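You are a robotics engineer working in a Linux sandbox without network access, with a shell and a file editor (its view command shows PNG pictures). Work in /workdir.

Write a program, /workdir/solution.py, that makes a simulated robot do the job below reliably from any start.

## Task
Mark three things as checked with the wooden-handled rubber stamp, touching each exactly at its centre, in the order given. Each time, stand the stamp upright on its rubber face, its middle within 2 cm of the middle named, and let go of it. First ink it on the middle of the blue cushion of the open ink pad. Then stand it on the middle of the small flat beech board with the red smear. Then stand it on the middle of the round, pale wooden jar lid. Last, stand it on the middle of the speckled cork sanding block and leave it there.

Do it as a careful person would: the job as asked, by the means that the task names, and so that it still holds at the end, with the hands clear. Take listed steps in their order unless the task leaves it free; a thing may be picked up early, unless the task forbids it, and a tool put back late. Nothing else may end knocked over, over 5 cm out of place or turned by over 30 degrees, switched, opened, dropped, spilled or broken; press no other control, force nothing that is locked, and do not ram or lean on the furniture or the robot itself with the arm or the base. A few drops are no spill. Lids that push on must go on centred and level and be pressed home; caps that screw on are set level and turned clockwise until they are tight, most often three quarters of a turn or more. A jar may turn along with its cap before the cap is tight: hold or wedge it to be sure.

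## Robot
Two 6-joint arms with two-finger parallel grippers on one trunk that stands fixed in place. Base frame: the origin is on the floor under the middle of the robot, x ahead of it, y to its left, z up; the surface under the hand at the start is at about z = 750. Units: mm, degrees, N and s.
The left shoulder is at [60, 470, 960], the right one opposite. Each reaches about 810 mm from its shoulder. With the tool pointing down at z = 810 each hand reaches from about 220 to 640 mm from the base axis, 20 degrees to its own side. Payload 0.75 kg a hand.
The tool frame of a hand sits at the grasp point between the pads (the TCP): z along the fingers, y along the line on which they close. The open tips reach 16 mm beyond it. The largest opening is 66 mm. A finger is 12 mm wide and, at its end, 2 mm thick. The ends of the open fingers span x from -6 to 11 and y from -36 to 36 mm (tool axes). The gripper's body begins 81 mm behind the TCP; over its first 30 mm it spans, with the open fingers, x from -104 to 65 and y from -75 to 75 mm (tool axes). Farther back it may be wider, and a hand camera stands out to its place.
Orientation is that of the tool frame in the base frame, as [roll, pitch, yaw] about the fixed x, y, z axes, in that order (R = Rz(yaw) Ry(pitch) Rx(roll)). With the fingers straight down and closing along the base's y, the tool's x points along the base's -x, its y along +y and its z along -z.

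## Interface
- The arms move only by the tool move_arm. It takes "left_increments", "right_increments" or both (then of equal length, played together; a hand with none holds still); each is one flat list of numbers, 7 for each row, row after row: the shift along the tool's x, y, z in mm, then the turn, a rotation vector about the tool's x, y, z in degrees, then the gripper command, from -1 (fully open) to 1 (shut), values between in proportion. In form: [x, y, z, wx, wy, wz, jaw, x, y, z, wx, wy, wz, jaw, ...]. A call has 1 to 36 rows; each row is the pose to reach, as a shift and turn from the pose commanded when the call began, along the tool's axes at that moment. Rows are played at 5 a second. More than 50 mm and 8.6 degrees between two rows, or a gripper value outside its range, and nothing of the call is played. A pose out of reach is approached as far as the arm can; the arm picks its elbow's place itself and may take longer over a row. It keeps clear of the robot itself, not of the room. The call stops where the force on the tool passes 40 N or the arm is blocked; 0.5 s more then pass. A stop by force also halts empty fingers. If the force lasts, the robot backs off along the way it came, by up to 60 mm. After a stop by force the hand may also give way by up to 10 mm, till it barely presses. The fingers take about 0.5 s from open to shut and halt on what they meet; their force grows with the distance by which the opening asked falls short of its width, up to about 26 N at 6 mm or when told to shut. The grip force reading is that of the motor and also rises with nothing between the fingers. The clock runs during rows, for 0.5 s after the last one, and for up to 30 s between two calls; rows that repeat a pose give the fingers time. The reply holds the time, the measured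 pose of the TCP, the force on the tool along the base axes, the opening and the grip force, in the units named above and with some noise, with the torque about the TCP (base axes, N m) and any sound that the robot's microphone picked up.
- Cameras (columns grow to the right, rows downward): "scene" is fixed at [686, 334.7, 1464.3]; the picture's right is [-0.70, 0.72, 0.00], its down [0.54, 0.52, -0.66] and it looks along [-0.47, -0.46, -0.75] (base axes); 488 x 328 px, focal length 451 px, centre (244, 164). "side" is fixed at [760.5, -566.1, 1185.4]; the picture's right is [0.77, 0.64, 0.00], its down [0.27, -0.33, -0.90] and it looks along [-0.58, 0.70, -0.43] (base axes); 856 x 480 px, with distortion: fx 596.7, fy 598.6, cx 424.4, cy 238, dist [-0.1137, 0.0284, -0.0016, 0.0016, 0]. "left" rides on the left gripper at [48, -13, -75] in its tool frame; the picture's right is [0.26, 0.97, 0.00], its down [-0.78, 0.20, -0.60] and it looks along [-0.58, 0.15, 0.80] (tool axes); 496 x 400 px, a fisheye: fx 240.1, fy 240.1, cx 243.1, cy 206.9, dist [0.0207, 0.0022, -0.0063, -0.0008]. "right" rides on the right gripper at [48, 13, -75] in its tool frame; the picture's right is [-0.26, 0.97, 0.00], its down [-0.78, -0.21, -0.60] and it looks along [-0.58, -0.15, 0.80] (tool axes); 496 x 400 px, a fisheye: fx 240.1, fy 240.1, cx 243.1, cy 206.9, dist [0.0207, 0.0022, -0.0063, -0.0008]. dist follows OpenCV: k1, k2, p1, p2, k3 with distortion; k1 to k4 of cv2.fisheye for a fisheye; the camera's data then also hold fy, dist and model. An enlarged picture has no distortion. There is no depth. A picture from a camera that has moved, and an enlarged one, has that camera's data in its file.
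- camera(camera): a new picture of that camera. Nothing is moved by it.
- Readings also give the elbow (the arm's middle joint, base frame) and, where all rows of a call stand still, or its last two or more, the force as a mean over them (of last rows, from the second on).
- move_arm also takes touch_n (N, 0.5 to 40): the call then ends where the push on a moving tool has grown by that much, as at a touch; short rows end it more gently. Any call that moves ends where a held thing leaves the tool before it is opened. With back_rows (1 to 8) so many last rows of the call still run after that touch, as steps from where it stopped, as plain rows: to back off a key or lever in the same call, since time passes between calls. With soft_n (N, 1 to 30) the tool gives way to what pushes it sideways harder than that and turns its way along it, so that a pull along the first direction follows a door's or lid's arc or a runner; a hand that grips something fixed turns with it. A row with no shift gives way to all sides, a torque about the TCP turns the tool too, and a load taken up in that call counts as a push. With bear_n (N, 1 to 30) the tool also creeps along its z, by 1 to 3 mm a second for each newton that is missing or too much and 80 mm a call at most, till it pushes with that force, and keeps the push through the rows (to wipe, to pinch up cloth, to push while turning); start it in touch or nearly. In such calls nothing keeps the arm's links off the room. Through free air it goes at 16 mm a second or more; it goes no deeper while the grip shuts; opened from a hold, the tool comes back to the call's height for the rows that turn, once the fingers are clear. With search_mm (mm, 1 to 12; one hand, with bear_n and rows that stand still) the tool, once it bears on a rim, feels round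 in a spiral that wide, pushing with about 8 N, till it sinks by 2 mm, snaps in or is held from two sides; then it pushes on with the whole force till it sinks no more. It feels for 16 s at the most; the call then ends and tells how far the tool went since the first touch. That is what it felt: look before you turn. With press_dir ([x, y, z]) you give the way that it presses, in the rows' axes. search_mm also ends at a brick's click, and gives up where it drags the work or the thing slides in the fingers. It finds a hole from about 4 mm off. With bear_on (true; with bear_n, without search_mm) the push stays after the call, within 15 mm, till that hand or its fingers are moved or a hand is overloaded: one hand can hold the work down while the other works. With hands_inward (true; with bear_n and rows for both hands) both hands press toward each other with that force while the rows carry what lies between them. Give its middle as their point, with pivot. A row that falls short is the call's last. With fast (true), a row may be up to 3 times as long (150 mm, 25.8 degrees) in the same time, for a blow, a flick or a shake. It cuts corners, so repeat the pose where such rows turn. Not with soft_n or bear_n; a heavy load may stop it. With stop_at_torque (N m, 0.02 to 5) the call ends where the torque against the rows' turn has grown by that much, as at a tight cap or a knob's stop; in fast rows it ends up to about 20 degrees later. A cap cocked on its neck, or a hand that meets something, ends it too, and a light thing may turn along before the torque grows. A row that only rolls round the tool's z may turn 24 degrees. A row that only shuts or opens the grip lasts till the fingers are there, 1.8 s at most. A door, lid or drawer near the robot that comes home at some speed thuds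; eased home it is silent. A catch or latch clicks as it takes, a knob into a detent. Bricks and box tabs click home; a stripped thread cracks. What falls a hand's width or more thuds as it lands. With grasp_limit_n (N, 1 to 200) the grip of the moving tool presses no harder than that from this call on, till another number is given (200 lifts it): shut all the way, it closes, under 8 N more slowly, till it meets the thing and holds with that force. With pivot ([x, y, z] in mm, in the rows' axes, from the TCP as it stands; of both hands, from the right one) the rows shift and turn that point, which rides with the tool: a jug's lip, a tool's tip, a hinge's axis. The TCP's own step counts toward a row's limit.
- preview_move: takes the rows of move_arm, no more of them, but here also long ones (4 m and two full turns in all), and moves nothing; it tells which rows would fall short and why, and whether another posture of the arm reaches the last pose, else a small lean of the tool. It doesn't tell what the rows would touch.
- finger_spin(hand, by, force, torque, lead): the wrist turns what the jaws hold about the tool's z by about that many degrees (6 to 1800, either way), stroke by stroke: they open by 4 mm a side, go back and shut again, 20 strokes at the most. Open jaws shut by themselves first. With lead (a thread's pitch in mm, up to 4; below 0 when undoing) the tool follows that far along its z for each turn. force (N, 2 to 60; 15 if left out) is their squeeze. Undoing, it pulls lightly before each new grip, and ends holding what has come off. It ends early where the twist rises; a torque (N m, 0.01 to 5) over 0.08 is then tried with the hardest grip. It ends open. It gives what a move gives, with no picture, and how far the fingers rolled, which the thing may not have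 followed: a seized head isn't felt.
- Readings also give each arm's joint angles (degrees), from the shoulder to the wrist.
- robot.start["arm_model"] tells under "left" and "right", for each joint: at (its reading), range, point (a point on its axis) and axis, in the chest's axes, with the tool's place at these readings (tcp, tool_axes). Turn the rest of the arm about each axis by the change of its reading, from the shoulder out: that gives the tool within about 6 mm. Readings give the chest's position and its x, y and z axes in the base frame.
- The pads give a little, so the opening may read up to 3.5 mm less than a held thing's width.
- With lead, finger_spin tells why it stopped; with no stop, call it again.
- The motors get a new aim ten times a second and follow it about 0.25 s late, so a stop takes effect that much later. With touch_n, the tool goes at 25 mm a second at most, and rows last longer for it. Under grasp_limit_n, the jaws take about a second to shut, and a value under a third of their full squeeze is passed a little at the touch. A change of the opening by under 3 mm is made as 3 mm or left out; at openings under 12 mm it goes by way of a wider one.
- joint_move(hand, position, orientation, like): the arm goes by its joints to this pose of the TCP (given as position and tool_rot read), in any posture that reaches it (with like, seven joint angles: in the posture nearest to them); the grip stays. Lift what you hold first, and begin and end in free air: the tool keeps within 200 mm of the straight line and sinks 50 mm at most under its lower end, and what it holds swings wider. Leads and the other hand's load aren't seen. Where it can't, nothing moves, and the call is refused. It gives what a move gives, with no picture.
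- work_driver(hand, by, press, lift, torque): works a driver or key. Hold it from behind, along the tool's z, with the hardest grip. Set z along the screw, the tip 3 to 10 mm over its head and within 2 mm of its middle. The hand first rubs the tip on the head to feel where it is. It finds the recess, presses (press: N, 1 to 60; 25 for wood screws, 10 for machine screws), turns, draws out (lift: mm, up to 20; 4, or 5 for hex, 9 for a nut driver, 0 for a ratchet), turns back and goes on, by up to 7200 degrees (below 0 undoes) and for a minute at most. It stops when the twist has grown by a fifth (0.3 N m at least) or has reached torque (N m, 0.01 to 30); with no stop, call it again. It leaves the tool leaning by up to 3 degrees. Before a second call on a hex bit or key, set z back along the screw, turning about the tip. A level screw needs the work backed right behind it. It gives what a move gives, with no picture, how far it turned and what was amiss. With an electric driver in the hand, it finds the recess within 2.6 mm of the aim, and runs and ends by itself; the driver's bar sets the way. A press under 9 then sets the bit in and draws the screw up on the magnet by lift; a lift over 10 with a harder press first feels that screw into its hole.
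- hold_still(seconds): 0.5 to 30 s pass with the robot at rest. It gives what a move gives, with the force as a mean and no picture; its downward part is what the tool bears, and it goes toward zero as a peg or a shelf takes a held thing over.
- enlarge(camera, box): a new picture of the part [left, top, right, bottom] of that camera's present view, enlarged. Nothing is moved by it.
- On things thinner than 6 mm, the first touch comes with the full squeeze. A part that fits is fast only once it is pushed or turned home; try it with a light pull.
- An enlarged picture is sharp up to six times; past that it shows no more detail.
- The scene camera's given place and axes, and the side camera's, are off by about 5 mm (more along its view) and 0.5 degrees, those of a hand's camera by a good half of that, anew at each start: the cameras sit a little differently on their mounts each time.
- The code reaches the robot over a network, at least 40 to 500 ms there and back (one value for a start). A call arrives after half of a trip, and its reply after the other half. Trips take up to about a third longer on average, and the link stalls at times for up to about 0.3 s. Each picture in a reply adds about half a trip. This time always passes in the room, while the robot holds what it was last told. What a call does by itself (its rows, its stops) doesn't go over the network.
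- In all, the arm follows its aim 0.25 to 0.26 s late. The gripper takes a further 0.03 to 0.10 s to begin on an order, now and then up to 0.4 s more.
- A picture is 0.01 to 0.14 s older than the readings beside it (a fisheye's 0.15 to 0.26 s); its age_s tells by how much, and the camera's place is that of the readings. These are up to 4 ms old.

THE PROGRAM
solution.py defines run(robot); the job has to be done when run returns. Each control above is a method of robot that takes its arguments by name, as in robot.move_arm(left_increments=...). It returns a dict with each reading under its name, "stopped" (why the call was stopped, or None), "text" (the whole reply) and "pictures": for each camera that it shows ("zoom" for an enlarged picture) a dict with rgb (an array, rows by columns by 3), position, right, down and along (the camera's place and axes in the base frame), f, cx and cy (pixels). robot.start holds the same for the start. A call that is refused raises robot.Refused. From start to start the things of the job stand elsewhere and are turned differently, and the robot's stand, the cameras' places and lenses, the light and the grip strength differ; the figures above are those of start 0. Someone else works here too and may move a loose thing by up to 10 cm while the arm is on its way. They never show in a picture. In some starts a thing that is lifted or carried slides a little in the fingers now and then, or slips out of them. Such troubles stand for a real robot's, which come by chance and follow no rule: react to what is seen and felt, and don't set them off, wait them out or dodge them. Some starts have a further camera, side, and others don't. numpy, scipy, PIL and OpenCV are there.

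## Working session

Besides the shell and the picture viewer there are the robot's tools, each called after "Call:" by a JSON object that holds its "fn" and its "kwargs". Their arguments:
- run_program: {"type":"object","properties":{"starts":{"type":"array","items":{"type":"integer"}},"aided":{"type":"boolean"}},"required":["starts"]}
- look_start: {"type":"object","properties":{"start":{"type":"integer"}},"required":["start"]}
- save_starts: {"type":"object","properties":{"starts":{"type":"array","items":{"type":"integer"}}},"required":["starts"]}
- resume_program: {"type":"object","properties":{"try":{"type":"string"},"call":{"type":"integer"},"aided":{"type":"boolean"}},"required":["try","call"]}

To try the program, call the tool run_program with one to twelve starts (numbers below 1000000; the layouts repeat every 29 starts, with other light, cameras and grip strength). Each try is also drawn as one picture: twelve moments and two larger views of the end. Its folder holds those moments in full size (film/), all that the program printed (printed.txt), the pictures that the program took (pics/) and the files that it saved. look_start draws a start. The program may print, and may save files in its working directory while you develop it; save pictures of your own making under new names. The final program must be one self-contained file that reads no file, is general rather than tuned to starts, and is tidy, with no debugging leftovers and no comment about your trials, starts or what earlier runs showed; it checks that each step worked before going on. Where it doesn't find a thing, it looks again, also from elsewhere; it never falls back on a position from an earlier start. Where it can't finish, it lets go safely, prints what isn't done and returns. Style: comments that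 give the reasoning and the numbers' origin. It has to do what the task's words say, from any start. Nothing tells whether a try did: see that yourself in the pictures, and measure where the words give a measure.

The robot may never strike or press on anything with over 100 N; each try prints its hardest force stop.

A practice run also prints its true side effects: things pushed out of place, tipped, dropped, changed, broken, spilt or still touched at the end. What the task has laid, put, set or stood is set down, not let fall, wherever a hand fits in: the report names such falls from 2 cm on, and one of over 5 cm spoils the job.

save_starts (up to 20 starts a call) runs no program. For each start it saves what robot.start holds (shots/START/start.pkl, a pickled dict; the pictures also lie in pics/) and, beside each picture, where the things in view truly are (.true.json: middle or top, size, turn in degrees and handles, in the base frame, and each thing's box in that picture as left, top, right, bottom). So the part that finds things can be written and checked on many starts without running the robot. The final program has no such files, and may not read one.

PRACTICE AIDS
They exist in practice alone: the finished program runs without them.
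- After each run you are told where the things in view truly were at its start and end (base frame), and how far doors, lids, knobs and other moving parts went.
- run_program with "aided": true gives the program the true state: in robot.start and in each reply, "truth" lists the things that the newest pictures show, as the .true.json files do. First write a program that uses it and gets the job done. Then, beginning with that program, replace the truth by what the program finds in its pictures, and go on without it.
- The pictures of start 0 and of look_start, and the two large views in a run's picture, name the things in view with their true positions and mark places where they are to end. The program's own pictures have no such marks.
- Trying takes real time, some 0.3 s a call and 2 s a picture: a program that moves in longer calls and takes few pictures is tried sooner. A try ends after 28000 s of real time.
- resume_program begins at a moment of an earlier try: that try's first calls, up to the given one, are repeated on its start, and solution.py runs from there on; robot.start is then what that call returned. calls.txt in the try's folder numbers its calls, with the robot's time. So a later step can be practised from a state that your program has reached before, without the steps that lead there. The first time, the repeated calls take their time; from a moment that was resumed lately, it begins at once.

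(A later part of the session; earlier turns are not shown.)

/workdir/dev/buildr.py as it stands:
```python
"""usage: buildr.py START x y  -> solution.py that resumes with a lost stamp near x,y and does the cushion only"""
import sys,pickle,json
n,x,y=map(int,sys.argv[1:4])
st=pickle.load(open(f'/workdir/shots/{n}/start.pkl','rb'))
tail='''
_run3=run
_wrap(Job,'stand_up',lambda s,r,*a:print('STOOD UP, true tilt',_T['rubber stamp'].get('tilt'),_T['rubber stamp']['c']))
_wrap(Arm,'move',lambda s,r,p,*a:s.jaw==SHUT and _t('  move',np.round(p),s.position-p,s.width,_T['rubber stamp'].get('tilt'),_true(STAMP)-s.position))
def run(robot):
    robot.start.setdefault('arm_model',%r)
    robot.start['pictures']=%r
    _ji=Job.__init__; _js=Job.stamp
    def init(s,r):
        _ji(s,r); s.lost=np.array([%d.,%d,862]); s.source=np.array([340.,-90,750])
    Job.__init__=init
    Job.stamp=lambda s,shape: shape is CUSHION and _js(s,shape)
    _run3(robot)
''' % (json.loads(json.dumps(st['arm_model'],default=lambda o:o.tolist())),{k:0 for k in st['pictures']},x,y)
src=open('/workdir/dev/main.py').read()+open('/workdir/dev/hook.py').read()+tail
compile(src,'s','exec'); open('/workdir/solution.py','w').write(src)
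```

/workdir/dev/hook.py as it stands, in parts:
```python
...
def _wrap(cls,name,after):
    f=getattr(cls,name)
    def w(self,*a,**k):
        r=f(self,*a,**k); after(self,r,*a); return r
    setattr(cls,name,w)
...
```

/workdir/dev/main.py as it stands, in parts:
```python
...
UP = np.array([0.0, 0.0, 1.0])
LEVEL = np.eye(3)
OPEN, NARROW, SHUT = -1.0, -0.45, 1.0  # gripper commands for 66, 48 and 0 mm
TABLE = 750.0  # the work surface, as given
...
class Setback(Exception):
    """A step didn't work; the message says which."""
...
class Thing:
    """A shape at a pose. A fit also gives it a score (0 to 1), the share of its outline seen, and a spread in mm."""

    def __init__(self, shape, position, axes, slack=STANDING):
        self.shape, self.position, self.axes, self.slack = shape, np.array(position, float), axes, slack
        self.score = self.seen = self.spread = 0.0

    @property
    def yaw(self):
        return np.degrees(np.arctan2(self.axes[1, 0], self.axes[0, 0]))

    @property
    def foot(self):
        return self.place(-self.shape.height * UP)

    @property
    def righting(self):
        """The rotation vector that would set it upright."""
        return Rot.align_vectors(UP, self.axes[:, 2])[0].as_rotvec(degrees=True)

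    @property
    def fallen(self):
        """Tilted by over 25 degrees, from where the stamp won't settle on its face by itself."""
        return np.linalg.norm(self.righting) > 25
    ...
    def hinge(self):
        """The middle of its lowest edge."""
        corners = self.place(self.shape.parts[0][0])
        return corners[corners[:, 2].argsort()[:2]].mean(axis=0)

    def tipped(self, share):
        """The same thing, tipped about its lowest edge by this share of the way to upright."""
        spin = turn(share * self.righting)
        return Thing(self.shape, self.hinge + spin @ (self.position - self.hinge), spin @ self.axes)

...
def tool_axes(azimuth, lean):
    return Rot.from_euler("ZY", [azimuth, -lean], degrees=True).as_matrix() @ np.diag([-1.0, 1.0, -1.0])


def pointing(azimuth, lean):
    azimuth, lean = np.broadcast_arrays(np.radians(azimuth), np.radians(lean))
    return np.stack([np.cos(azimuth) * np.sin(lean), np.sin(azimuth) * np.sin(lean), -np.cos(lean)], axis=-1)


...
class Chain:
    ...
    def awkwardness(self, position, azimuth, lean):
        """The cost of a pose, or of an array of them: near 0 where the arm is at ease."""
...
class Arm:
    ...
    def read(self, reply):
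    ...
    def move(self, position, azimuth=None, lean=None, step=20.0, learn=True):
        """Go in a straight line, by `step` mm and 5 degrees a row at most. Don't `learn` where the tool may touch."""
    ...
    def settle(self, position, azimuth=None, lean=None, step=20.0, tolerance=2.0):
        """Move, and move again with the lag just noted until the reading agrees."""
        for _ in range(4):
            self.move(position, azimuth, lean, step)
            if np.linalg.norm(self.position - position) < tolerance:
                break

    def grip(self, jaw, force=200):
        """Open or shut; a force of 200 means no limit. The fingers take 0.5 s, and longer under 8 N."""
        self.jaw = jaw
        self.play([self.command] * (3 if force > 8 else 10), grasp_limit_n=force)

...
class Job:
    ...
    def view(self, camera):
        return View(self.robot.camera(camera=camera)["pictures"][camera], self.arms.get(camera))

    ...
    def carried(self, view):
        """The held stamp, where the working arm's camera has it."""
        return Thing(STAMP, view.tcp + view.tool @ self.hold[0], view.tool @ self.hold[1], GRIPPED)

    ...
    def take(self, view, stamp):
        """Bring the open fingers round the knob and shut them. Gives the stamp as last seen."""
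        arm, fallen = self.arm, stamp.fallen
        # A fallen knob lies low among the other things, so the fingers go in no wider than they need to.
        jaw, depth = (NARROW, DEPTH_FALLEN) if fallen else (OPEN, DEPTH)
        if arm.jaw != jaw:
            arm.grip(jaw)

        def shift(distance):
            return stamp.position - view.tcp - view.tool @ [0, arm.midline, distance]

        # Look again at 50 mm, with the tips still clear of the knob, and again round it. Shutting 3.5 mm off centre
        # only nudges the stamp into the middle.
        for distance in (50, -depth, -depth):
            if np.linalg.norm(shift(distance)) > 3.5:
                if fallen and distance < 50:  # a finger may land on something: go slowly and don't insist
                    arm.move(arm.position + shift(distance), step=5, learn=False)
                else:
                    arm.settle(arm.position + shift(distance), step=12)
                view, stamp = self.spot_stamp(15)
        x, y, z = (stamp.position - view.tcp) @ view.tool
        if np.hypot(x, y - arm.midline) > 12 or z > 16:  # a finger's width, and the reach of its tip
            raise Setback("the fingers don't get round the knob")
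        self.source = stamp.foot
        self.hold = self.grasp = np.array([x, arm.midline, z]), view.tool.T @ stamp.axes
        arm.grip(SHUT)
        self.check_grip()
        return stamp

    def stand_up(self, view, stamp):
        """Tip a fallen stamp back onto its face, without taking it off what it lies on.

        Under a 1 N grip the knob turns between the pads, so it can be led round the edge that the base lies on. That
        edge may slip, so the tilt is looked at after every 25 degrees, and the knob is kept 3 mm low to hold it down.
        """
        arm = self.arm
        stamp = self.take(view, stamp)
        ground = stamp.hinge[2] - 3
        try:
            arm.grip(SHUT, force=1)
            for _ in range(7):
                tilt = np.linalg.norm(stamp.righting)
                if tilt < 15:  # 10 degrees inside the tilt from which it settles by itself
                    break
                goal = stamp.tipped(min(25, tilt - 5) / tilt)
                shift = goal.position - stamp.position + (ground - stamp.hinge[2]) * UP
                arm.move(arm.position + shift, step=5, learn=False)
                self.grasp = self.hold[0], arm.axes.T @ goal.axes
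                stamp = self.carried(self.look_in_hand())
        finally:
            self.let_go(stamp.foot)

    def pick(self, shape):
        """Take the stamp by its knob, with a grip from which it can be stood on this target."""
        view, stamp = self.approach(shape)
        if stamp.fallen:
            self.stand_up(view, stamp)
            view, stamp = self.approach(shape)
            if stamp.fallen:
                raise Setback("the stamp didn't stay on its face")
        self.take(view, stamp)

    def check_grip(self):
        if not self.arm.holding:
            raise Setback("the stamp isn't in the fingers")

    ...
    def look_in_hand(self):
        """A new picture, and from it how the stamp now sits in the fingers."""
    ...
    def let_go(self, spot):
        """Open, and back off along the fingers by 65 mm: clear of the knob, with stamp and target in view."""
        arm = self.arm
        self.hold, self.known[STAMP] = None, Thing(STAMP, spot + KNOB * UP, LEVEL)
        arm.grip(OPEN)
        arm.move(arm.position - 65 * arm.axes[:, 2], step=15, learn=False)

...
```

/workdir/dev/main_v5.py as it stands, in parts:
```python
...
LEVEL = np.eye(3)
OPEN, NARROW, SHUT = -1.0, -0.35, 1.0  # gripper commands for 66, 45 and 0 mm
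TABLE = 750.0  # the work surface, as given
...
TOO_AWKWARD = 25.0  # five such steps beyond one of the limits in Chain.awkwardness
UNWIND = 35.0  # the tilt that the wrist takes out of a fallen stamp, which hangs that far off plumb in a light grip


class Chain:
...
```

```bash
cd /workdir && grep -v "NOT FOUND\|close_up" runs/026_start7/trace.txt | cut -c1-200 | sed -n 12,90p
```

```text
103s VIEW 29 pick/approach/spot_stamp ('left', array([432.1, 100.5, 863.2]), -10, 5, 65.8)
103s     locate stamp [436.2  85.6 764.3] tilt 89 yaw 81 score 0.50 seen 1.00 spread 0.5 cam [ 0.1  0.1 -0.3] err [-2.8 -8.4 -1.7]
106s   grip -0.45 47.8 true tilt 89
110s   settle [432.  86. 814.] [-2.8  3.7 -2.9]
110s VIEW 30 stand_up/take/spot_stamp ('left', array([429.5,  89.7, 811.6]), -10, 5, 47.8)
110s     locate stamp [436.2  89.1 765.3] tilt 87 yaw 82 score 0.52 seen 1.00 spread 0.4 cam [ 0.   0.1 -0.5] err [-2.8 -4.9 -0.7]
113s VIEW 31 stand_up/take/spot_stamp ('left', array([438.4,  84.8, 779.7]), -10, 5, 47.3)
113s     locate stamp [436.2  90.5 765. ] tilt 88 yaw 82 score 0.67 seen 0.94 spread 0.5 cam [ 0.  -0.1 -0.5] err [-2.8 -3.5 -1. ]
115s VIEW 32 stand_up/take/spot_stamp ('left', array([438.8,  84.5, 779.5]), -10, 5, 47.6)
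115s     locate stamp [436.1  90.7 765.3] tilt 88 yaw 82 score 0.77 seen 0.94 spread 0.5 cam [ 0.  -0.  -0.5] err [-2.9 -3.3 -0.7]
117s >> TRUTH MOVED beech base board [425.  25. 756.] [424.  19. 756.]
117s   grip 1.0 29.8 true tilt 89
119s   grip 1.0 30.8 true tilt 93
121s   move [426.  91. 791.] [-0.7  0.8 -0.3] 30.8 72 [ 0.2  4.3 -5.9]
121s VIEW 33 stand_up/look_in_hand ('left', array([424.8,  91.7, 790.9]), -10, 5, 30.8)
121s     inhand stamp [419.9  92.8 782.8] tilt 69 yaw 80 score 0.90 seen 1.00 spread 0.4 cam [ 0.7 -0.7 -2.4] err [-5.1 -3.2 -2.2]
121s   hold [5.5 0.1 5.1] [-55.3   0.2 -15. ] grasp [ 5.3  0.  13.1] [-53.2   2.2 -21.1] true [1.1 4.2 5.9] 72
123s   move [407.  95. 803.] [-0.   0.3  0.3] 30.8 54 [-0.5  4.8 -5.7]
123s VIEW 34 stand_up/look_in_hand ('left', array([406.5,  95.2, 803.7]), -10, 5, 30.8)
123s     inhand stamp [401.   96.4 797.6] tilt 54 yaw 79 score 0.91 seen 1.00 spread 0.4 cam [ 0.6  0.1 -0.9] err [-5.  -3.6 -0.4]
123s   hold [6.1 0.2 4.7] [-48.9   1.1 -29.9] grasp [5.5 0.1 5.1] [-43.7   0.2 -37. ] true [1.8 4.6 5.6] 54
125s >> TRUTH MOVED ink pad [320. 152. 764.] [308. 155. 764.]
125s   move [384.  99. 810.] [-0.5 -0.1  0.1] 30.8 45 [-0.5  4.4 -5.6]
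125s VIEW 35 stand_up/look_in_hand ('left', array([383.5,  98.6, 809.6]), -10, 5, 30.8)
125s     inhand stamp [377.7  99.8 804.1] tilt 44 yaw 78 score 0.92 seen 1.00 spread 0.5 cam [ 0.3 -0.7 -0.7] err [-5.3 -3.2  0.1]
125s   hold [6.4 0.1 4.1] [-43.5   2.7 -37.2] grasp [6.1 0.2 4.7] [-31.7   0.5 -47.7] true [1.7 4.3 5.5] 45
128s >> TRUTH MOVED ink pad [308. 155. 764.] [288. 161. 764.]
128s   move [359. 101. 811.] [-0.4 -0.5  0.7] 30.8 42 [ 0.1  4.3 -5.3]
128s VIEW 36 stand_up/look_in_hand ('left', array([358.9, 100.7, 811.3]), -10, 5, 30.8)
128s     inhand stamp [353.1 102.2 807. ] tilt 40 yaw 76 score 0.92 seen 1.00 spread 0.5 cam [ 0.5 -0.5 -0.3] err [-5.9 -2.8  1. ]
128s   hold [6.3 0.4 3.4] [-41.3   1.2 -39.8] grasp [6.4 0.1 4.1] [-23.8   1.2 -52.1] true [1.1 4.3 5.2] 42
130s >> TRUTH MOVED ink pad [288. 161. 764.] [268. 168. 764.]
130s   move [334. 104. 810.] [-0.3  0.3  1.2] 30.8 42 [ 0.9  4.5 -4.4]
130s VIEW 37 stand_up/look_in_hand ('left', array([334.1, 104.5, 811.4]), -10, 5, 30.8)
130s     inhand stamp [328.6 105.9 808.1] tilt 40 yaw 75 score 0.94 seen 1.00 spread 0.5 cam [-0.  -0.7 -0.2] err [-6.4 -3.1  1.1]
130s   hold [5.9 0.4 2.4] [-41.2  -0.1 -39.9] grasp [6.3 0.4 3.4] [-20.7   0.6 -53.4] true [0.3 4.6 4.4] 42
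132s >> TRUTH MOVED ink pad [268. 168. 764.] [252. 175. 764.]
132s   move [310. 109. 809.] [-0.  -0.3  1.4] 29.8 39 [ 4.3  4.4 -2.6]
132s VIEW 38 stand_up/look_in_hand ('left', array([309.7, 108.6, 810.6]), -10, 5, 29.8)
132s     inhand stamp [306.2 110.  809.8] tilt 34 yaw 73 score 0.93 seen 1.00 spread 0.5 cam [-0.6 -1.7  0. ] err [-7.8 -3.   1.8]
132s   hold [3.8 0.7 0.4] [-37.5  -3.5 -43.2] grasp [5.9 0.4 2.4] [-20.6  -0.1 -53.5] true [-3.2  5.1  2.9] 39
135s >> TRUTH MOVED ink pad [252. 175. 764.] [236. 184. 764.]
135s   move [285. 116. 807.] [-0.2 -0.8  3.2] 28.7 35 [ 7.8  3.2 -1.1]
135s VIEW 39 stand_up/look_in_hand ('left', array([285.2, 114.8, 810.1]), -10, 5, 28.7)
135s     inhand stamp [284.  115.5 811.7] tilt 32 yaw 72 score 0.90 seen 0.98 spread 0.5 cam [ 0.4 -0.5  0.1] err [-9.  -2.5  2.7]
135s   hold [ 1.1  0.4 -1.7] [-34.8  -6.8 -45. ] grasp [3.8 0.7 0.4] [-16.   -1.4 -55. ] true [-7.   4.5  1.8] 35
137s >> TRUTH MOVED ink pad [236. 184. 764.] [104. 202.  46.]
137s   grip -1.0 65.8 true tilt 89
139s >> STOOD UP, true tilt 89 [301. 111. 766.]
144s   settle [253. 128. 921.] [ 0.5 -0.7  0.2]
144s VIEW 40 pick/approach/spot_stamp ('left', array([254. , 127.3, 921. ]), -80, 0, 65.8)
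146s VIEW 41 approach/spot_stamp/scan ('left', array([252.8, 128.1, 980.9]), -80, 0, 65.8)
146s >> Setback at the blue cushion: the stamp isn't where it was.
153s VIEW 48 sight/find/scan ('left', array([389.4, 148.4, 972.3]), -44, 0, 65.8)
153s     tumbled stamp [316.4  85.9 767.5] tilt 88 yaw 63 score 0.92 seen 1.00 spread 0.7 cam [ 0.3 -0.2 -1. ] err [ -4.6 -15.1   1.5]
158s   settle [316.  86. 868.] [ 0.  -0.3 -0.4]
158s VIEW 53 pick/approach/spot_stamp ('left', array([316.4,  85.6, 867.1]), -25, 0, 65.8)
158s     locate stamp [312.7  91.8 766. ] tilt 85 yaw 63 score 0.68 seen 1.00 spread 0.5 cam [-0.   0.1 -0.2] err [-8.3 -9.2  0. ]
161s   grip -0.45 47.8 true tilt 89
163s   settle [313.  92. 816.] [-0.7  0.2  1.1]
163s VIEW 54 stand_up/take/spot_stamp ('left', array([311.9,  91.9, 817. ]), -25, 0, 47.8)
163s     locate stamp [315.3  94.8 764.4] tilt 86 yaw 64 score 0.75 seen 1.00 spread 0.5 cam [-0.1 -0.   0.3] err [-5.7 -6.2 -1.6]
166s VIEW 55 stand_up/take/spot_stamp ('left', array([314.9,  94.7, 766.7]), -25, 0, 47.6)
166s     locate stamp [316.1  97.9 766.2] tilt 83 yaw 64 score 0.91 seen 0.91 spread 0.5 cam [-0.1  0.2 -0.2] err [-4.9 -3.1  0.2]
167s VIEW 56 stand_up/take/spot_stamp ('left', array([314.6,  97.9, 767.3]), -25, 0, 47.8)
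167s     locate stamp [316.3  98.3 766.3] tilt 82 yaw 64 score 0.75 seen 0.96 spread 0.5 cam [ 0.   0.  -0.2] err [-4.7 -2.7  0.3]
169s   grip 1.0 28.4 true tilt 89
172s   grip 1.0 29.2 true tilt 89
173s   move [302. 106. 786.] [-1.4  1.5 -3.9] 28.9 73 [ 5.4  4.7 -0.8]
173s VIEW 57 stand_up/look_in_hand ('left', array([300.6, 107.3, 781.8]), -25, 0, 28.9)
173s     inhand stamp [300.  108.8 780.6] tilt 69 yaw 64 score 0.93 seen 1.00 spread 0.4 cam [-0.6 -0.6 -1.2] err [-5.  -3.2 -0.4]
173s   hold [ 1.2  1.1 -0. ] [-53.6   0.7 -20.2] grasp [-1.3  0.4  0.7] [-47.7  -0.1 -31.7] true [-2.   6.1  0.8] 73
176s   move [284. 115. 792.] [-1.2  1.7 -3.3] 28.6 64 [4.4 4.2 0.1]
176s VIEW 58 stand_up/look_in_hand ('left', array([282.6, 116.8, 788.9]), -25, 0, 28.6)
176s     inhand stamp [281.3 118.5 788.9] tilt 60 yaw 64 score 0.92 seen 1.00 spread 0.4 cam [-0.5 -0.6 -0.8] err [-5.7 -2.5 -0.1]
176s   hold [ 2.   1.  -0.8] [-49.7   1.  -28.5] grasp [ 1.2  1.1 -0. ] [-40.    0.6 -41. ] true [-2.2  5.7 -0.1] 64
178s   move [263. 126. 796.] [-0.6  1.8 -3. ] 28.4 58 [5.2 4.7 0.3]
178s VIEW 59 stand_up/look_in_hand ('left', array([262.8, 127.3, 792.7]), -25, 0, 28.4)
178s     inhand stamp [261.  128.9 793.8] tilt 54 yaw 64 score 0.95 seen 0.98 spread 0.4 cam [-0.4 -0.9 -0.5] err [-7.  -3.1  0.8]
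```

View /workdir/runs/026_start7/film.png

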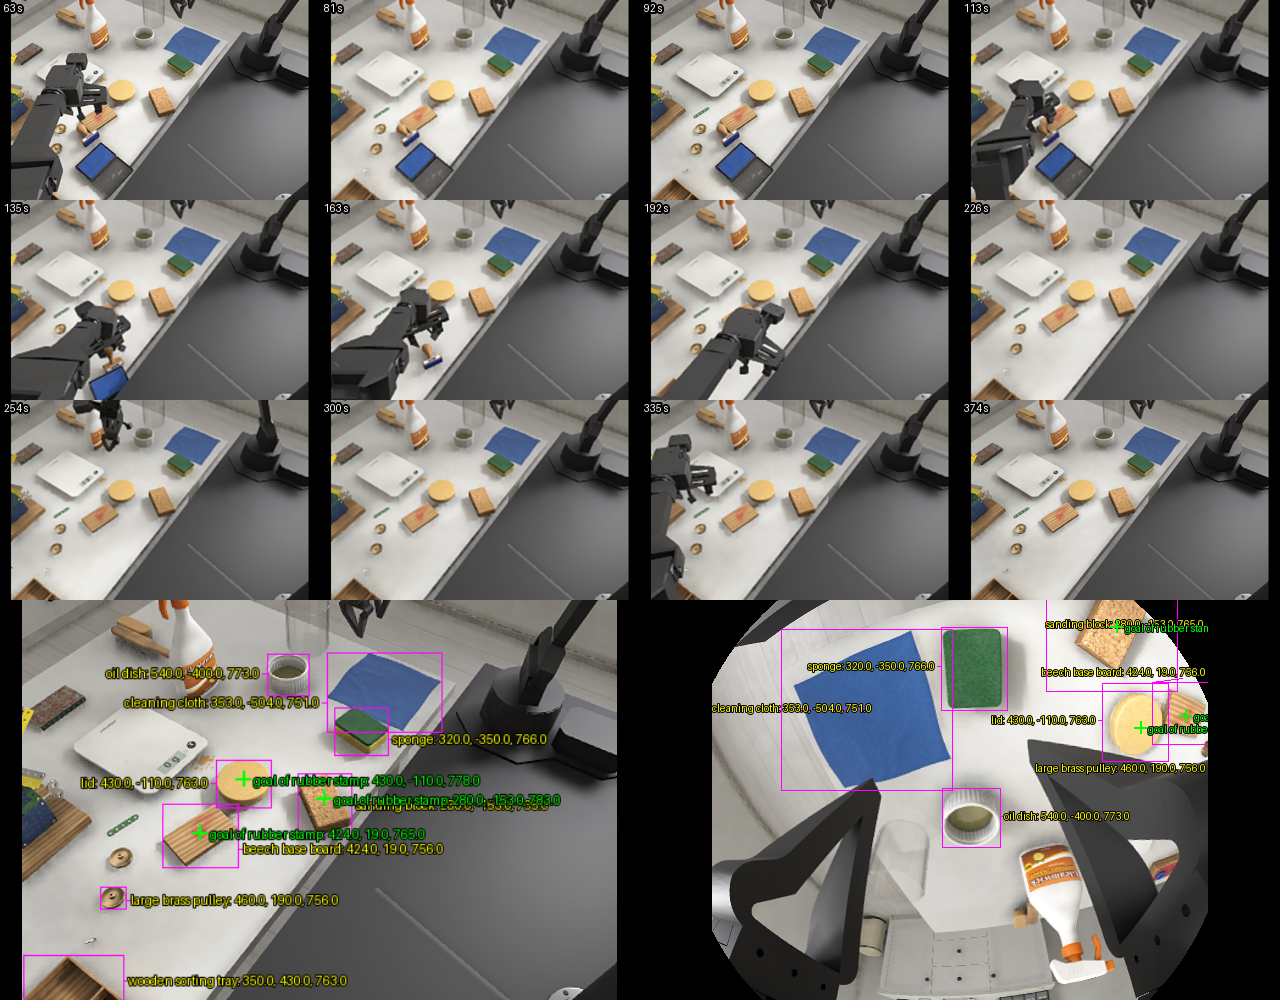

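```bash
cd /workdir && python3 - <<'EOF'
s=open('dev/main.py').read()
old=s[s.index('    @property\n    def fallen(self):'):s.index('    @property\n    def hinge(self):')]
new='''    @property
    def tilt(self):
        return np.linalg.norm(self.righting)

    @property
    def fallen(self):
        return self.tilt > 25  # up to there the stamp's weight is over its face, and it settles by itself

'''
s=s.replace(old,new)
old=s[s.index('    def stand_up(self, view, stamp):'):s.index('    def pick(self, shape):')]
new='''    def stand_up(self, view, stamp):
        """Tip a fallen stamp back onto its face, without taking it off what it lies on.

        Under a 1 N grip the knob turns between the pads, so it can be led round the edge that the base lies on, 25
        degrees at a time. If a step gains little, that edge is sliding, and going on would only shove it along.
        """
        arm = self.arm
        stamp = self.take(view, stamp)
        ground, before = stamp.hinge[2], np.inf
        try:
            arm.grip(SHUT, force=1)
            while 15 < stamp.tilt < before - 8:
                # Its own weight keeps the edge down at first. Near upright the knob has to, by going 2 mm low.
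                ground, before = stamp.hinge[2] if stamp.tilt > 50 else ground, stamp.tilt
                goal = stamp.tipped(min(25, stamp.tilt - 5) / stamp.tilt)
                drop = stamp.hinge[2] - ground + 2 * (stamp.tilt < 35)
                arm.move(arm.position + goal.position - stamp.position - drop * UP, step=5, learn=False)
                self.grasp = self.hold[0], arm.axes.T @ goal.axes
                stamp = self.carried(self.look_in_hand())
        finally:
            self.let_go(stamp.foot)

'''
s=s.replace(old,new)
open('dev/main.py','w').write(s)
EOF
python3 dev/buildr.py 7 400 80
```

```text
(no output)
```

Call:
{"fn": "resume_program", "kwargs": {"try": "019_start7", "call": 52, "aided": true}}

```text
start 7: the program ran to its end; ended at 523 s after 382 calls; force stops 0; side effects: ink pad on the floor; ink pad was pushed out of place; picture: runs/027_start7/film.png
truly, at the start (base frame, mm): rubber stamp middle [332.0, -15.0, 789.0], turned -90.0 degrees; ink pad top [321.0, 152.0, 764.0], turned 86.0 degrees; beech base board middle [425.0, 25.0, 756.0], turned -103.0 degrees; lid middle [430.0, -110.0, 763.0], turned -90.0 degrees; sanding block middle [280.0, -153.0, 765.0], turned 145.0 degrees; ink pad middle [285.0, 155.0, 758.0], turned 86.0 degrees; large brass pulley middle [460.0, 190.0, 756.0], turned -82.0 degrees; long steel bolt middle [432.0, 260.0, 753.0], turned 50.0 degrees; sponge middle [320.0, -350.0, 766.0]; spray bottle trigger middle [690.0, -233.0, 975.0], turned to -0.0 degrees (shut 0.0, open 20.0); large brass pulley middle [505.0, 130.0, 756.0], turned -104.0 degrees; windmill sails middle [629.0, 180.0, 959.0], turned to -0.0 degrees (shut 0.0, open 360.0); kitchen scale tare button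 middle [574.0, -125.0, 769.0], slid to -0.0 (shut 0.0, open 2.0); oil dish middle [540.0, -400.0, 773.0], turned -90.0 degrees; green five-hole strip middle [555.0, 80.0, 750.0], turned -102.0 degrees; spray bottle middle [690.0, -270.0, 885.0], turned -90.0 degrees
truly, at the end (base frame, mm): rubber stamp middle [232.0, 161.0, 789.0], turned -108.0 degrees; ink pad top [28.0, 234.0, 64.0], turned 6.0 degrees; beech base board middle [424.0, 20.0, 756.0], turned -103.0 degrees; lid middle [430.0, -110.0, 763.0], turned -90.0 degrees; sanding block middle [280.0, -153.0, 765.0], turned 145.0 degrees; sponge middle [320.0, -350.0, 766.0]; wooden sorting tray middle [350.0, 430.0, 763.0], turned -90.0 degrees; cleaning cloth middle [353.0, -504.0, 751.0], its own corners [[254.0, -410.0, 751.0], [258.0, -598.0, 751.0], [446.0, -595.0, 751.0], [442.0, -408.0, 751.0]], 100% lying open; oil dish middle [540.0, -400.0, 773.0], turned -90.0 degrees; long steel bolt middle [432.0, 260.0, 753.0], turned 50.0 degrees; pick-up magnet middle [500.0, 490.0, 764.0], turned -90.0 degrees; large brass pulley middle [460.0, 190.0, 756.0], turned -82.0 degrees; glass storage jar middle [581.0, -536.0, 807.0], turned 50.0 degrees; windmill sails middle [629.0, 180.0, 959.0], turned to -0.0 degrees (shut 0.0, open 360.0); hoist lead screw middle [678.0, 450.0, 880.0], turned to -0.0 degrees (shut 0.0, open 360.0); hoist drive shaft middle [697.0, 450.0, 935.0], turned to -0.0 degrees (shut 0.0, open 360.0)
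truly, parts that move: spray bottle trigger turns from 0 (shut) to 20 (open) degrees: -0 at the start, -0 to -0 on the way, -0 at the end; windmill sails turns from 0 (shut) to 360 (open) degrees: -0 at the start, -0 to -0 on the way, -0 at the end; kitchen scale tare button slides from 0 (shut) to 2 (open) mm: -0 at the start, -0 to -0 on the way, -0 at the end; winding key turns from 0 (shut) to 360 (open) degrees: 0 at the start, 0 to 0 on the way, 0 at the end; brake lever turns from 0 (shut) to 30 (open) degrees: -0 at the start, -0 to -0 on the way, -0 at the end; hoist lead screw turns from 0 (shut) to 360 (open) degrees: -0 at the start, -0 to -0 on the way, -0 at the end; hoist drive shaft turns from 0 (shut) to 360 (open) degrees: -0 at the start, -0 to -0 on the way, -0 at the end
Setback at the blue cushion: the stamp isn't where it was.
Setback at the blue cushion: the stamp isn't where it was.
TRUTH MOVED beech base board [425.  25. 756.] [424.  20. 756.]
TRUTH MOVED ink pad [318. 153. 764.] [305. 156. 764.]
TRUTH MOVED ink pad [304. 156. 764.] [284. 161. 764.]
STOOD UP, true tilt 89 [351. 117. 766.]
Setback at the blue cushion: the stamp isn't where it was.
Setback at the blue cushion: couldn't bring the stamp to the blue cushion with this grip.
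TRUTH MOVED ink pad [281. 162. 764.] [277. 162. 764.]
TRUTH MOVED ink pad [277. 162. 764.] [274. 163. 764.]
Setback at the blue cushion: couldn't bring the stamp to the blue cushion with this grip.
TRUTH MOVED ink pad [272. 164. 764.] [265. 166. 764.]
TRUTH MOVED ink pad [265. 166. 764.] [258. 168. 764.]
TRUTH MOVED ink pad [258. 168. 764.] [245. 171. 764.]
STOOD UP, true tilt 89 [301. 147. 766.]
TRUTH MOVED ink pad [245. 171. 764.] [ 28. 233.  64.]
Setback at the blue cushion: the stamp isn't where it was.
STOOD UP, true tilt 0 [232. 161. 789.]
Setback at the blue cushion: the fingers don't get round the knob.
Setback at the blue cushion: the fingers don't get round the knob.
Not done: standing the stamp on the blue cushion, the beech board, the jar lid, the cork block.
seen/true lag [1.1 4.  4.  1.4 4.  1.4]
```

```bash
cd /workdir && d=$(ls -d runs/* | tail -1); grep "  move\|  hold\|>>\|  grip" $d/trace.txt | cut -c1-170 | sed -n 1,50p
```

```text
114s >> Setback at the blue cushion: the stamp isn't where it was.
170s >> Setback at the blue cushion: the stamp isn't where it was.
219s   grip -0.45 47.8 true tilt 89
230s >> TRUTH MOVED beech base board [425.  25. 756.] [424.  20. 756.]
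230s   grip 1.0 29.8 true tilt 90
232s   grip 1.0 30.8 true tilt 90
234s   move [426.  87. 802.] [ -1.5   2.7 -11.6] 30.8 78 [  0.5   5.2 -13.1]
234s   hold [ 5.5  0.4 11.9] [-56.5  -0.4  -9.5] grasp [ 2.6  0.  13.5] [-52.5   2.4 -22.9] true [ 1.3  5.  13.1] 78
236s   move [408.  93. 810.] [ -1.2   2.9 -10.6] 30.8 68 [  0.7   5.3 -13.2]
236s   hold [ 5.8  0.4 11.5] [-53.4   0.5 -20.7] grasp [ 5.5  0.4 11.9] [-47.3  -0.2 -32.4] true [ 1.2  5.2 13.2] 68
239s >> TRUTH MOVED ink pad [318. 153. 764.] [305. 156. 764.]
239s   move [388.  99. 815.] [-1.4  2.7 -9.2] 30.8 59 [  0.8   5.2 -13. ]
239s   hold [ 6.4  0.8 11.5] [-49.7   2.  -28.4] grasp [ 5.8  0.4 11.5] [-39.7   0.7 -41.3] true [ 1.1  5.1 13. ] 59
241s >> TRUTH MOVED ink pad [304. 156. 764.] [284. 161. 764.]
241s   move [364. 105. 819.] [-1.4  4.  -8.9] 30.8 53 [  1.2   5.1 -12.9]
241s   hold [ 6.2  0.6 10.8] [-46.7   1.7 -33.1] grasp [ 6.4  0.8 11.5] [-33.1   1.6 -46.7] true [ 0.7  5.1 12.9] 53
243s   grip -1.0 65.8 true tilt 89
245s >> STOOD UP, true tilt 89 [351. 117. 766.]
252s >> Setback at the blue cushion: the stamp isn't where it was.
276s   grip 1.0 22.1 true tilt 89
278s   move [353. 108. 842.] [ 0.8 -0.2 -2. ] 22.0 89 [ 20.5   1.3 -12.6]
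282s   move [298. 151. 842.] [-0.5  0.1  0.8] 22.0 91 [  6.   -9.8 -12.4]
282s   hold [-9.6 -2.   5. ] [  5.  -15.9 -54.8] grasp [-9.   0.6  5.8] [  4.5 -13.4 -55.5] true [-10.4   4.7  12.4] 91
284s   move [361. 211. 840.] [ 1.6 -2.1  1.4] 22.0 91 [  4.4 -10.5 -12.5]
286s   move [269. 164. 840.] [-0.6  1.8  1.6] 22.0 91 [  4.5  -9.6 -12.7]
286s   hold [-9.6 -1.4  5.1] [  4.4 -14.4 -55.3] grasp [-9.   0.6  5.8] [  4.5 -13.4 -55.5] true [-9.6  4.5 12.7] 91
288s   move [340. 213. 841.] [1.1 0.3 0. ] 22.0 91 [  2.7 -11.3 -12.8]
290s   move [270. 213. 841.] [ 0.5 -1.1 -0.3] 22.0 91 [  4.3 -10.1 -12.5]
293s   move [270. 313. 841.] [-1.4 -1.4  0.1] 22.0 90 [  2.  -10.7 -12.9]
295s   move [277. 166. 841.] [0.1 0.5 1.2] 22.0 91 [  4.1 -10.7 -12. ]
295s   hold [-9.7 -2.   4.4] [  4.6 -14.3 -55.3] grasp [-9.   0.6  5.8] [  4.5 -13.4 -55.5] true [-10.7   4.   12. ] 91
298s   move [347. 218. 840.] [-0.7  0.6 -0. ] 22.0 91 [  3.2 -10.5 -13. ]
300s   move [255. 215. 840.] [-0.4 -0.1  0.4] 22.0 91 [  3.9 -10.3 -12.4]
302s   move [275. 317. 840.] [-0.6 -0.7  0.9] 22.0 90 [  1.8 -10.9 -12.9]
305s   move [278. 167. 840.] [ 1.1  0.8 -0.3] 22.0 90 [  4.2 -10.6 -12.7]
305s   hold [-9.6 -2.3  4.7] [  4.9 -15.6 -54.9] grasp [-9.   0.6  5.8] [  4.5 -13.4 -55.5] true [-10.6   4.   12.8] 90
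307s   move [346. 218. 840.] [0.3 0.4 0.5] 22.0 91 [  3.  -10.7 -12.4]
309s   move [260. 216. 840.] [-0.9  0.  -1.6] 21.8 91 [  4.3  -9.8 -12.3]
312s   move [274. 317. 840.] [ 0.6 -1.7 -0.4] 21.8 90 [  2.5 -11.3 -12.5]
315s   move [349. 124. 840.] [ 1.   0.  -0.7] 21.8 89 [ 14.8  -7.6 -12.2]
318s   move [350. 124. 785.] [-0.4  0.1  1. ] 21.2 101 [ 14.2  -7.7 -14.8]
324s   grip -1.0 65.8 true tilt 100
325s >> Setback at the blue cushion: couldn't bring the stamp to the blue cushion with this grip.
338s   grip 1.0 28.7 true tilt 101
340s   move [362. 117. 838.] [-1.4  1.5 -1.8] 28.7 101 [ 5.6 -3.1 -9.7]
346s   move [275. 147. 838.] [-0.7 -0.9 -0.3] 28.7 96 [11.5  9.5 -9.2]
346s   hold [-2.  -0.8  1.5] [  8.9  -1.7 -56.6] grasp [-2.9 -2.3  0.5] [  4.2   1.1 -57.1] true [-14.8   1.3   9.2] 96
348s   move [273. 183. 837.] [-1.9 -0.5  0.8] 28.7 96 [11.7  9.  -9. ]
349s   move [273. 183. 837.] [ 3.3 -2.8  2.7] 28.6 96 [11.5  9.3 -8.9]
350s   move [273. 183. 837.] [-1.3  1.8 -1.5] 28.6 96 [11.1  8.7 -8.7]
```

```bash
cd /workdir && cp dev/main.py dev/main_v7_arc.py && sed -n '/    def pick(self, shape):/,/    def check_grip/p' dev/main_v5.py; sed -n '/    def plan_raising/,/^class Arm/p' dev/main_v5.py; grep -h "  grip 1.0" runs/01[0-6]_*/trace.txt 2>/dev/null | awk '{print $4}' | sort -n | awk '{a[NR]=$1} END{print NR,a[1],a[2],a[3],a[4],a[5],a[6],a[int(NR/2)],a[NR]}'
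```

```text
    def pick(self, shape):
        """Take the stamp by its knob, with a grip from which it can be stood on this target."""
        view, stamp = self.approach(shape)
        arm, fallen = self.arm, stamp.fallen
        # A fallen knob lies low among the other things, so the fingers go in no wider than they need to.
        jaw, depth = (NARROW, DEPTH_FALLEN) if fallen else (OPEN, DEPTH)
        if arm.jaw != jaw:
            arm.grip(jaw)

        def shift(distance):
            return stamp.position - view.tcp - view.tool @ [0, arm.midline, distance]

        # Look again at 50 mm, with the tips still clear of the knob, and again round it. Shutting 3.5 mm off centre
        # only nudges the stamp into the middle.
        for distance in (50, -depth, -depth):
            if np.linalg.norm(shift(distance)) > 3.5:
                if fallen and distance < 50:  # a finger may land on something: go slowly and don't insist
                    arm.move(arm.position + shift(distance), step=5, learn=False)
                else:
                    arm.settle(arm.position + shift(distance), step=12)
                view, stamp = self.spot_stamp(15)
        if np.linalg.norm(shift(-depth)) > 12:  # the width of a finger
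            raise Setback("the fingers don't get round the knob")
        x, _, z = (stamp.position - view.tcp) @ view.tool
        self.source = stamp.foot - 14 * fallen * UP  # on its side, the foot is half the base's width up
        self.hold = self.grasp = np.array([x, arm.midline, z]), view.tool.T @ stamp.axes
        arm.grip(SHUT)
        self.check_grip()
        if fallen:
            self.swing_upright(stamp)

    def swing_upright(self, stamp):
        """Lift a fallen stamp by its length and let its base swing down in a light grip.

        The pads' friction stops it about UNWIND short of plumb. So the wrist turns on by as much while the grip is
        light, and back once it is firm again.
        """
        arm = self.arm
        foot_ahead = stamp.axes[:, 2] @ pointing(arm.azimuth, 90) < 0
        wound, unwound = (arm.lean + UNWIND, arm.lean) if foot_ahead else (arm.lean, arm.lean + UNWIND)
        upright = Rot.align_vectors(UP, stamp.axes[:, 2])[0].as_matrix() @ stamp.axes
        self.hold = self.grasp = self.grasp[0], tool_axes(arm.azimuth, unwound).T @ upright
        above = arm.position + 85 * UP
        arm.settle(above, step=12, tolerance=6)
        arm.grip(SHUT, force=1)
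        arm.move(above, lean=wound)
        arm.grip(SHUT)
        arm.move(above, lean=unwound)
        self.check_grip()

    def check_grip(self):
    def plan_raising(self, stamp, leans=None, firsts=None):
        """Likewise for a fallen stamp: the fingers close square to its handle, so that it can swing between them."""
        leans = np.arange(-15, 36, 5.0) if leans is None else leans
        lean, azimuth = lattice(leans, np.arange(-130, 131, 5.0) if firsts is None else firsts).T
        way = [self.awkwardness(stamp.position + 85 * UP, azimuth, lean + more) for more in np.linspace(0, UNWIND, 3)]
        approach = self.awkwardness(stamp.position - 100 * pointing(azimuth, lean), azimuth, lean)
        heading = np.degrees(np.arctan2(stamp.axes[1, 2], stamp.axes[0, 2]))
        cost = np.max(way + [approach], axis=0) + (lean / 22) ** 2 + (wrap(azimuth - heading, 180) / 4) ** 2
        best = cost.argmin()
        return cost[best], lean[best], azimuth[best], azimuth[best]


class Arm:
124 24.5 25.0 25.2 25.3 25.3 25.6 27.1 30.0
```

```bash
cd /workdir && cp dev/main_v5.py dev/main.py && python3 - <<'EOF'
s=open('dev/main.py').read()
s=s.replace("OPEN, NARROW, SHUT = -1.0, -0.35, 1.0  # gripper commands for 66, 45 and 0 mm","OPEN, NARROW, SHUT = -1.0, -0.45, 1.0  # gripper commands for 66, 48 and 0 mm")
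old=s[s.index('        if np.linalg.norm(shift(-depth)) > 12:'):s.index('    def check_grip(self):')]
new='''        x, y, z = (stamp.position - view.tcp) @ view.tool
        if np.hypot(x, y - arm.midline) > 12 or z > 16:  # a finger's width, and the reach of its tip
            raise Setback("the fingers don't get round the knob")
        arm.grip(SHUT)
        if not 23 < arm.width < 33:  # the knob is 31 mm across; it reads less off its middle and as the pads give
            arm.grip(OPEN)
            raise Setback("the fingers didn't shut on the knob")
        self.source = stamp.foot - 14 * fallen * UP  # on its side, the foot is half the base's width up
        self.hold = self.grasp = np.array([x, arm.midline, z]), view.tool.T @ stamp.axes
        if fallen:
            self.swing_upright(stamp)

    def swing_upright(self, stamp):
        """Draw a fallen stamp straight up by its knob, in a 1 N grip, until its base has swung in under it.

        Going straight up, it shoves nothing and can't fall far. The pads' friction stops the swing about UNWIND short
        of plumb, so the wrist turns on by as much while the grip is light, and back once it is firm again.
        """
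        arm = self.arm
        foot_ahead = stamp.axes[:, 2] @ pointing(arm.azimuth, 90) < 0
        wound, unwound = (arm.lean + UNWIND, arm.lean) if foot_ahead else (arm.lean, arm.lean + UNWIND)
        upright = Rot.align_vectors(UP, stamp.axes[:, 2])[0].as_matrix() @ stamp.axes
        self.hold = self.grasp = self.grasp[0], tool_axes(arm.azimuth, unwound).T @ upright
        self.source = np.r_[stamp.position[:2], self.source[2]]
        above = arm.position + (self.source[2] + HANGING - stamp.position[2]) * UP
        arm.grip(SHUT, force=1)
        arm.settle(above, lean=wound, step=5, tolerance=4)
        arm.grip(SHUT)
        arm.move(above, lean=unwound)
        self.look_in_hand()

'''
s=s.replace(old,new)
s=s.replace("way = [self.awkwardness(stamp.position + 85 * UP, azimuth, lean + more) for more in np.linspace(0, UNWIND, 3)]","above = np.r_[stamp.position[:2], TABLE + HANGING]\n        way = [self.awkwardness(above, azimuth, lean + more) for more in np.linspace(0, UNWIND, 3)]")
s=s.replace("UNWIND = 35.0  # the tilt that the wrist takes out of a fallen stamp, which hangs that far off plumb in a light grip\n","UNWIND = 35.0  # the tilt that the wrist takes out of a fallen stamp, which hangs that far off plumb in a light grip\nHANGING = 78.0  # the knob's height for that: the base's farthest corners are 70 mm from it\n")
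open('dev/main.py','w').write(s)
b=open('dev/buildr.py').read()
b=b.replace("_wrap(Job,'stand_up',","_wrap(Job,'swing_upright',")
open('dev/buildr.py','w').write(b)
EOF
python3 dev/buildr.py 7 400 80
```

```text
(no output)
```

Call:
{"fn": "resume_program", "kwargs": {"try": "019_start7", "call": 52, "aided": true}}

```text
start 7: the program ran to its end; ended at 173 s after 89 calls; force stops 0; side effects: none; picture: runs/028_start7/film.png
truly, at the start (base frame, mm): rubber stamp middle [332.0, -15.0, 789.0], turned -90.0 degrees; ink pad top [321.0, 152.0, 764.0], turned 86.0 degrees; beech base board middle [425.0, 25.0, 756.0], turned -103.0 degrees; lid middle [430.0, -110.0, 763.0], turned -90.0 degrees; sanding block middle [280.0, -153.0, 765.0], turned 145.0 degrees; ink pad middle [285.0, 155.0, 758.0], turned 86.0 degrees; large brass pulley middle [460.0, 190.0, 756.0], turned -82.0 degrees; long steel bolt middle [432.0, 260.0, 753.0], turned 50.0 degrees; sponge middle [320.0, -350.0, 766.0]; spray bottle trigger middle [690.0, -233.0, 975.0], turned to -0.0 degrees (shut 0.0, open 20.0); large brass pulley middle [505.0, 130.0, 756.0], turned -104.0 degrees; windmill sails middle [629.0, 180.0, 959.0], turned to -0.0 degrees (shut 0.0, open 360.0); kitchen scale tare button middle [574.0, -125.0, 769.0], slid to -0.0 (shut 0.0, open 2.0); oil dish middle [540.0, -400.0, 773.0], turned -90.0 degrees; green five-hole strip middle [555.0, 80.0, 750.0], turned -102.0 degrees; spray bottle middle [690.0, -270.0, 885.0], turned -90.0 degrees
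truly, at the end (base frame, mm): rubber stamp middle [325.0, 151.0, 803.0], turned -95.0 degrees; ink pad top [320.0, 152.0, 764.0], turned 85.0 degrees; beech base board middle [429.0, 19.0, 756.0], turned -107.0 degrees; lid middle [430.0, -110.0, 763.0], turned -90.0 degrees; sanding block middle [280.0, -153.0, 765.0], turned 145.0 degrees; sponge middle [320.0, -350.0, 766.0]; wooden sorting tray middle [350.0, 430.0, 763.0], turned -90.0 degrees; long steel bolt middle [288.0, 455.0, 757.0], turned -70.0 degrees; cleaning cloth middle [353.0, -504.0, 751.0], its own corners [[254.0, -410.0, 751.0], [258.0, -598.0, 751.0], [446.0, -595.0, 751.0], [442.0, -408.0, 751.0]], 100% lying open; green five-hole strip middle [374.0, 519.0, 754.0], turned -82.0 degrees; red five-hole strip middle [402.0, 520.0, 754.0], turned -96.0 degrees; long steel bolt middle [432.0, 260.0, 753.0], turned 50.0 degrees; oil dish middle [540.0, -400.0, 773.0], turned -90.0 degrees; pick-up magnet middle [500.0, 490.0, 764.0], turned -90.0 degrees; large brass pulley middle [460.0, 190.0, 756.0], turned -82.0 degrees; ink pad middle [284.0, 155.0, 758.0], turned 85.0 degrees
truly, parts that move: spray bottle trigger turns from 0 (shut) to 20 (open) degrees: -0 at the start, -0 to -0 on the way, -0 at the end; windmill sails turns from 0 (shut) to 360 (open) degrees: -0 at the start, -0 to -0 on the way, -0 at the end; kitchen scale tare button slides from 0 (shut) to 2 (open) mm: -0 at the start, -0 to -0 on the way, -0 at the end; winding key turns from 0 (shut) to 360 (open) degrees: 0 at the start, 0 to 0 on the way, 0 at the end; brake lever turns from 0 (shut) to 30 (open) degrees: -0 at the start, -0 to -0 on the way, -0 at the end
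TRUTH MOVED beech base board [425.  25. 756.] [424.  21. 756.]
TRUTH MOVED beech base board [424.  21. 756.] [429.  20. 756.]
STOOD UP, true tilt 10 [457.  83. 816.]
The carry to the blue cushion was broken off: the left arm can't reach [360. 134. 850.].
The carry to the blue cushion was broken off: the left arm can't reach [360. 134. 850.].
The carry to the blue cushion was broken off: the left arm can't reach [360. 134. 850.].
The carry to the blue cushion was broken off: the left arm can't reach [360. 134. 850.].
Setback at the blue cushion: couldn't bring the stamp to the blue cushion with this grip.
Not done: standing the stamp on the beech board, the jar lid, the cork block.
seen/true 5/5 lag [0.5 2.8 1.5 1.2 0.9 1. ]
```

```bash
cd /workdir && d=$(ls -d runs/* | tail -1); grep "  move\|  hold\|>>\|  grip" $d/trace.txt | cut -c1-170 | sed -n 1,40p
```

```text
106s   grip -0.45 47.8 true tilt 89
115s >> TRUTH MOVED beech base board [425.  25. 756.] [424.  21. 756.]
115s   grip 1.0 29.8 true tilt 89
117s   grip 1.0 31.0 true tilt 90
121s >> TRUTH MOVED beech base board [424.  21. 756.] [429.  20. 756.]
121s   move [440.  87. 843.] [ -0.5   1.6 -11.7] 30.8 35 [ -1.2   5.6 -12.7]
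122s   move [440.  87. 843.] [2.2 2.1 2.1] 30.8 26 [ -0.9   5.1 -13.5]
123s   grip 1.0 29.9 true tilt 26
126s   move [440.  87. 843.] [ 2.7 -2.5  5.5] 29.9 10 [ 10.6  -0.3 -11.9]
126s   hold [ 5.7  1.  13.1] [ -9.1  -7.3 -56.1] grasp [ 5.5  0.  12.4] [-36.8  -0.  -43.9] true [-0.4  1.7 15.8] 10
126s >> STOOD UP, true tilt 10 [457.  83. 816.]
126s >> The carry to the blue cushion was broken off: the left arm can't reach [360. 134. 850.].
126s >> The carry to the blue cushion was broken off: the left arm can't reach [360. 134. 850.].
126s >> The carry to the blue cushion was broken off: the left arm can't reach [360. 134. 850.].
126s >> The carry to the blue cushion was broken off: the left arm can't reach [360. 134. 850.].
127s   move [399.  90. 850.] [ 0.6 -0.4  3.1] 29.9 11 [ 11.3  -0.2 -10.5]
129s   move [400.  89. 825.] [ 2.1 -0.2  7.6] 29.9 9 [12.2 -1.  -9.1]
133s   grip -1.0 65.9 true tilt 19
135s >> Setback at the blue cushion: couldn't bring the stamp to the blue cushion with this grip.
152s   grip 1.0 25.8 true tilt 19
154s   move [430. 100. 837.] [-0.9  0.7 -1. ] 25.8 19 [3.4 5.  4.6]
156s   move [317. 160. 837.] [-0.8  1.2  2.9] 25.9 19 [3.  5.5 4.7]
156s   hold [ 0.3  1.4 -6.2] [ 13.6  11.2 -54.5] grasp [-0.7  1.  -4.7] [ 12.7  10.5 -54.9] true [ 3.5  4.9 -5. ] 19
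158s   move [316. 162. 840.] [ 0.4 -1.1  0.9] 25.8 8 [6.6 3.6 8.8]
158s   hold [ 0.6  0.7 -6.4] [ 14.   10.8 -54.5] grasp [-0.7  1.  -4.7] [ 12.7  10.5 -54.9] true [ 2.8  7.6 -8.3] 8
159s   move [323. 148. 831.] [ 0.1  0.8 -0.1] 25.8 8 [6.8 3.8 8.3]
159s   hold [ 0.4  0.9 -6.5] [ 13.8  10.5 -54.6] grasp [-0.7  1.  -4.7] [ 12.7  10.5 -54.9] true [ 2.9  7.7 -7.8] 8
161s   move [323. 149. 823.] [ 1.  -1.3  0.5] 25.8 8 [6.8 4.1 8.3]
165s   grip -1.0 65.8 true tilt 0
167s >> The stamp stands on the blue cushion, 5 mm from its middle.
172s >> Not done: standing the stamp on the beech board, the jar lid, the cork block.
```

```bash
cd /workdir && python3 - <<'EOF'
s=open('dev/main.py').read()
s=s.replace("        self.source = np.r_[stamp.position[:2], self.source[2]]\n","")
open('dev/main.py','w').write(s)
EOF
cp dev/main.py dev/main_v8.py; python3 dev/buildr.py 0 370 -40
```

```text
(no output)
```

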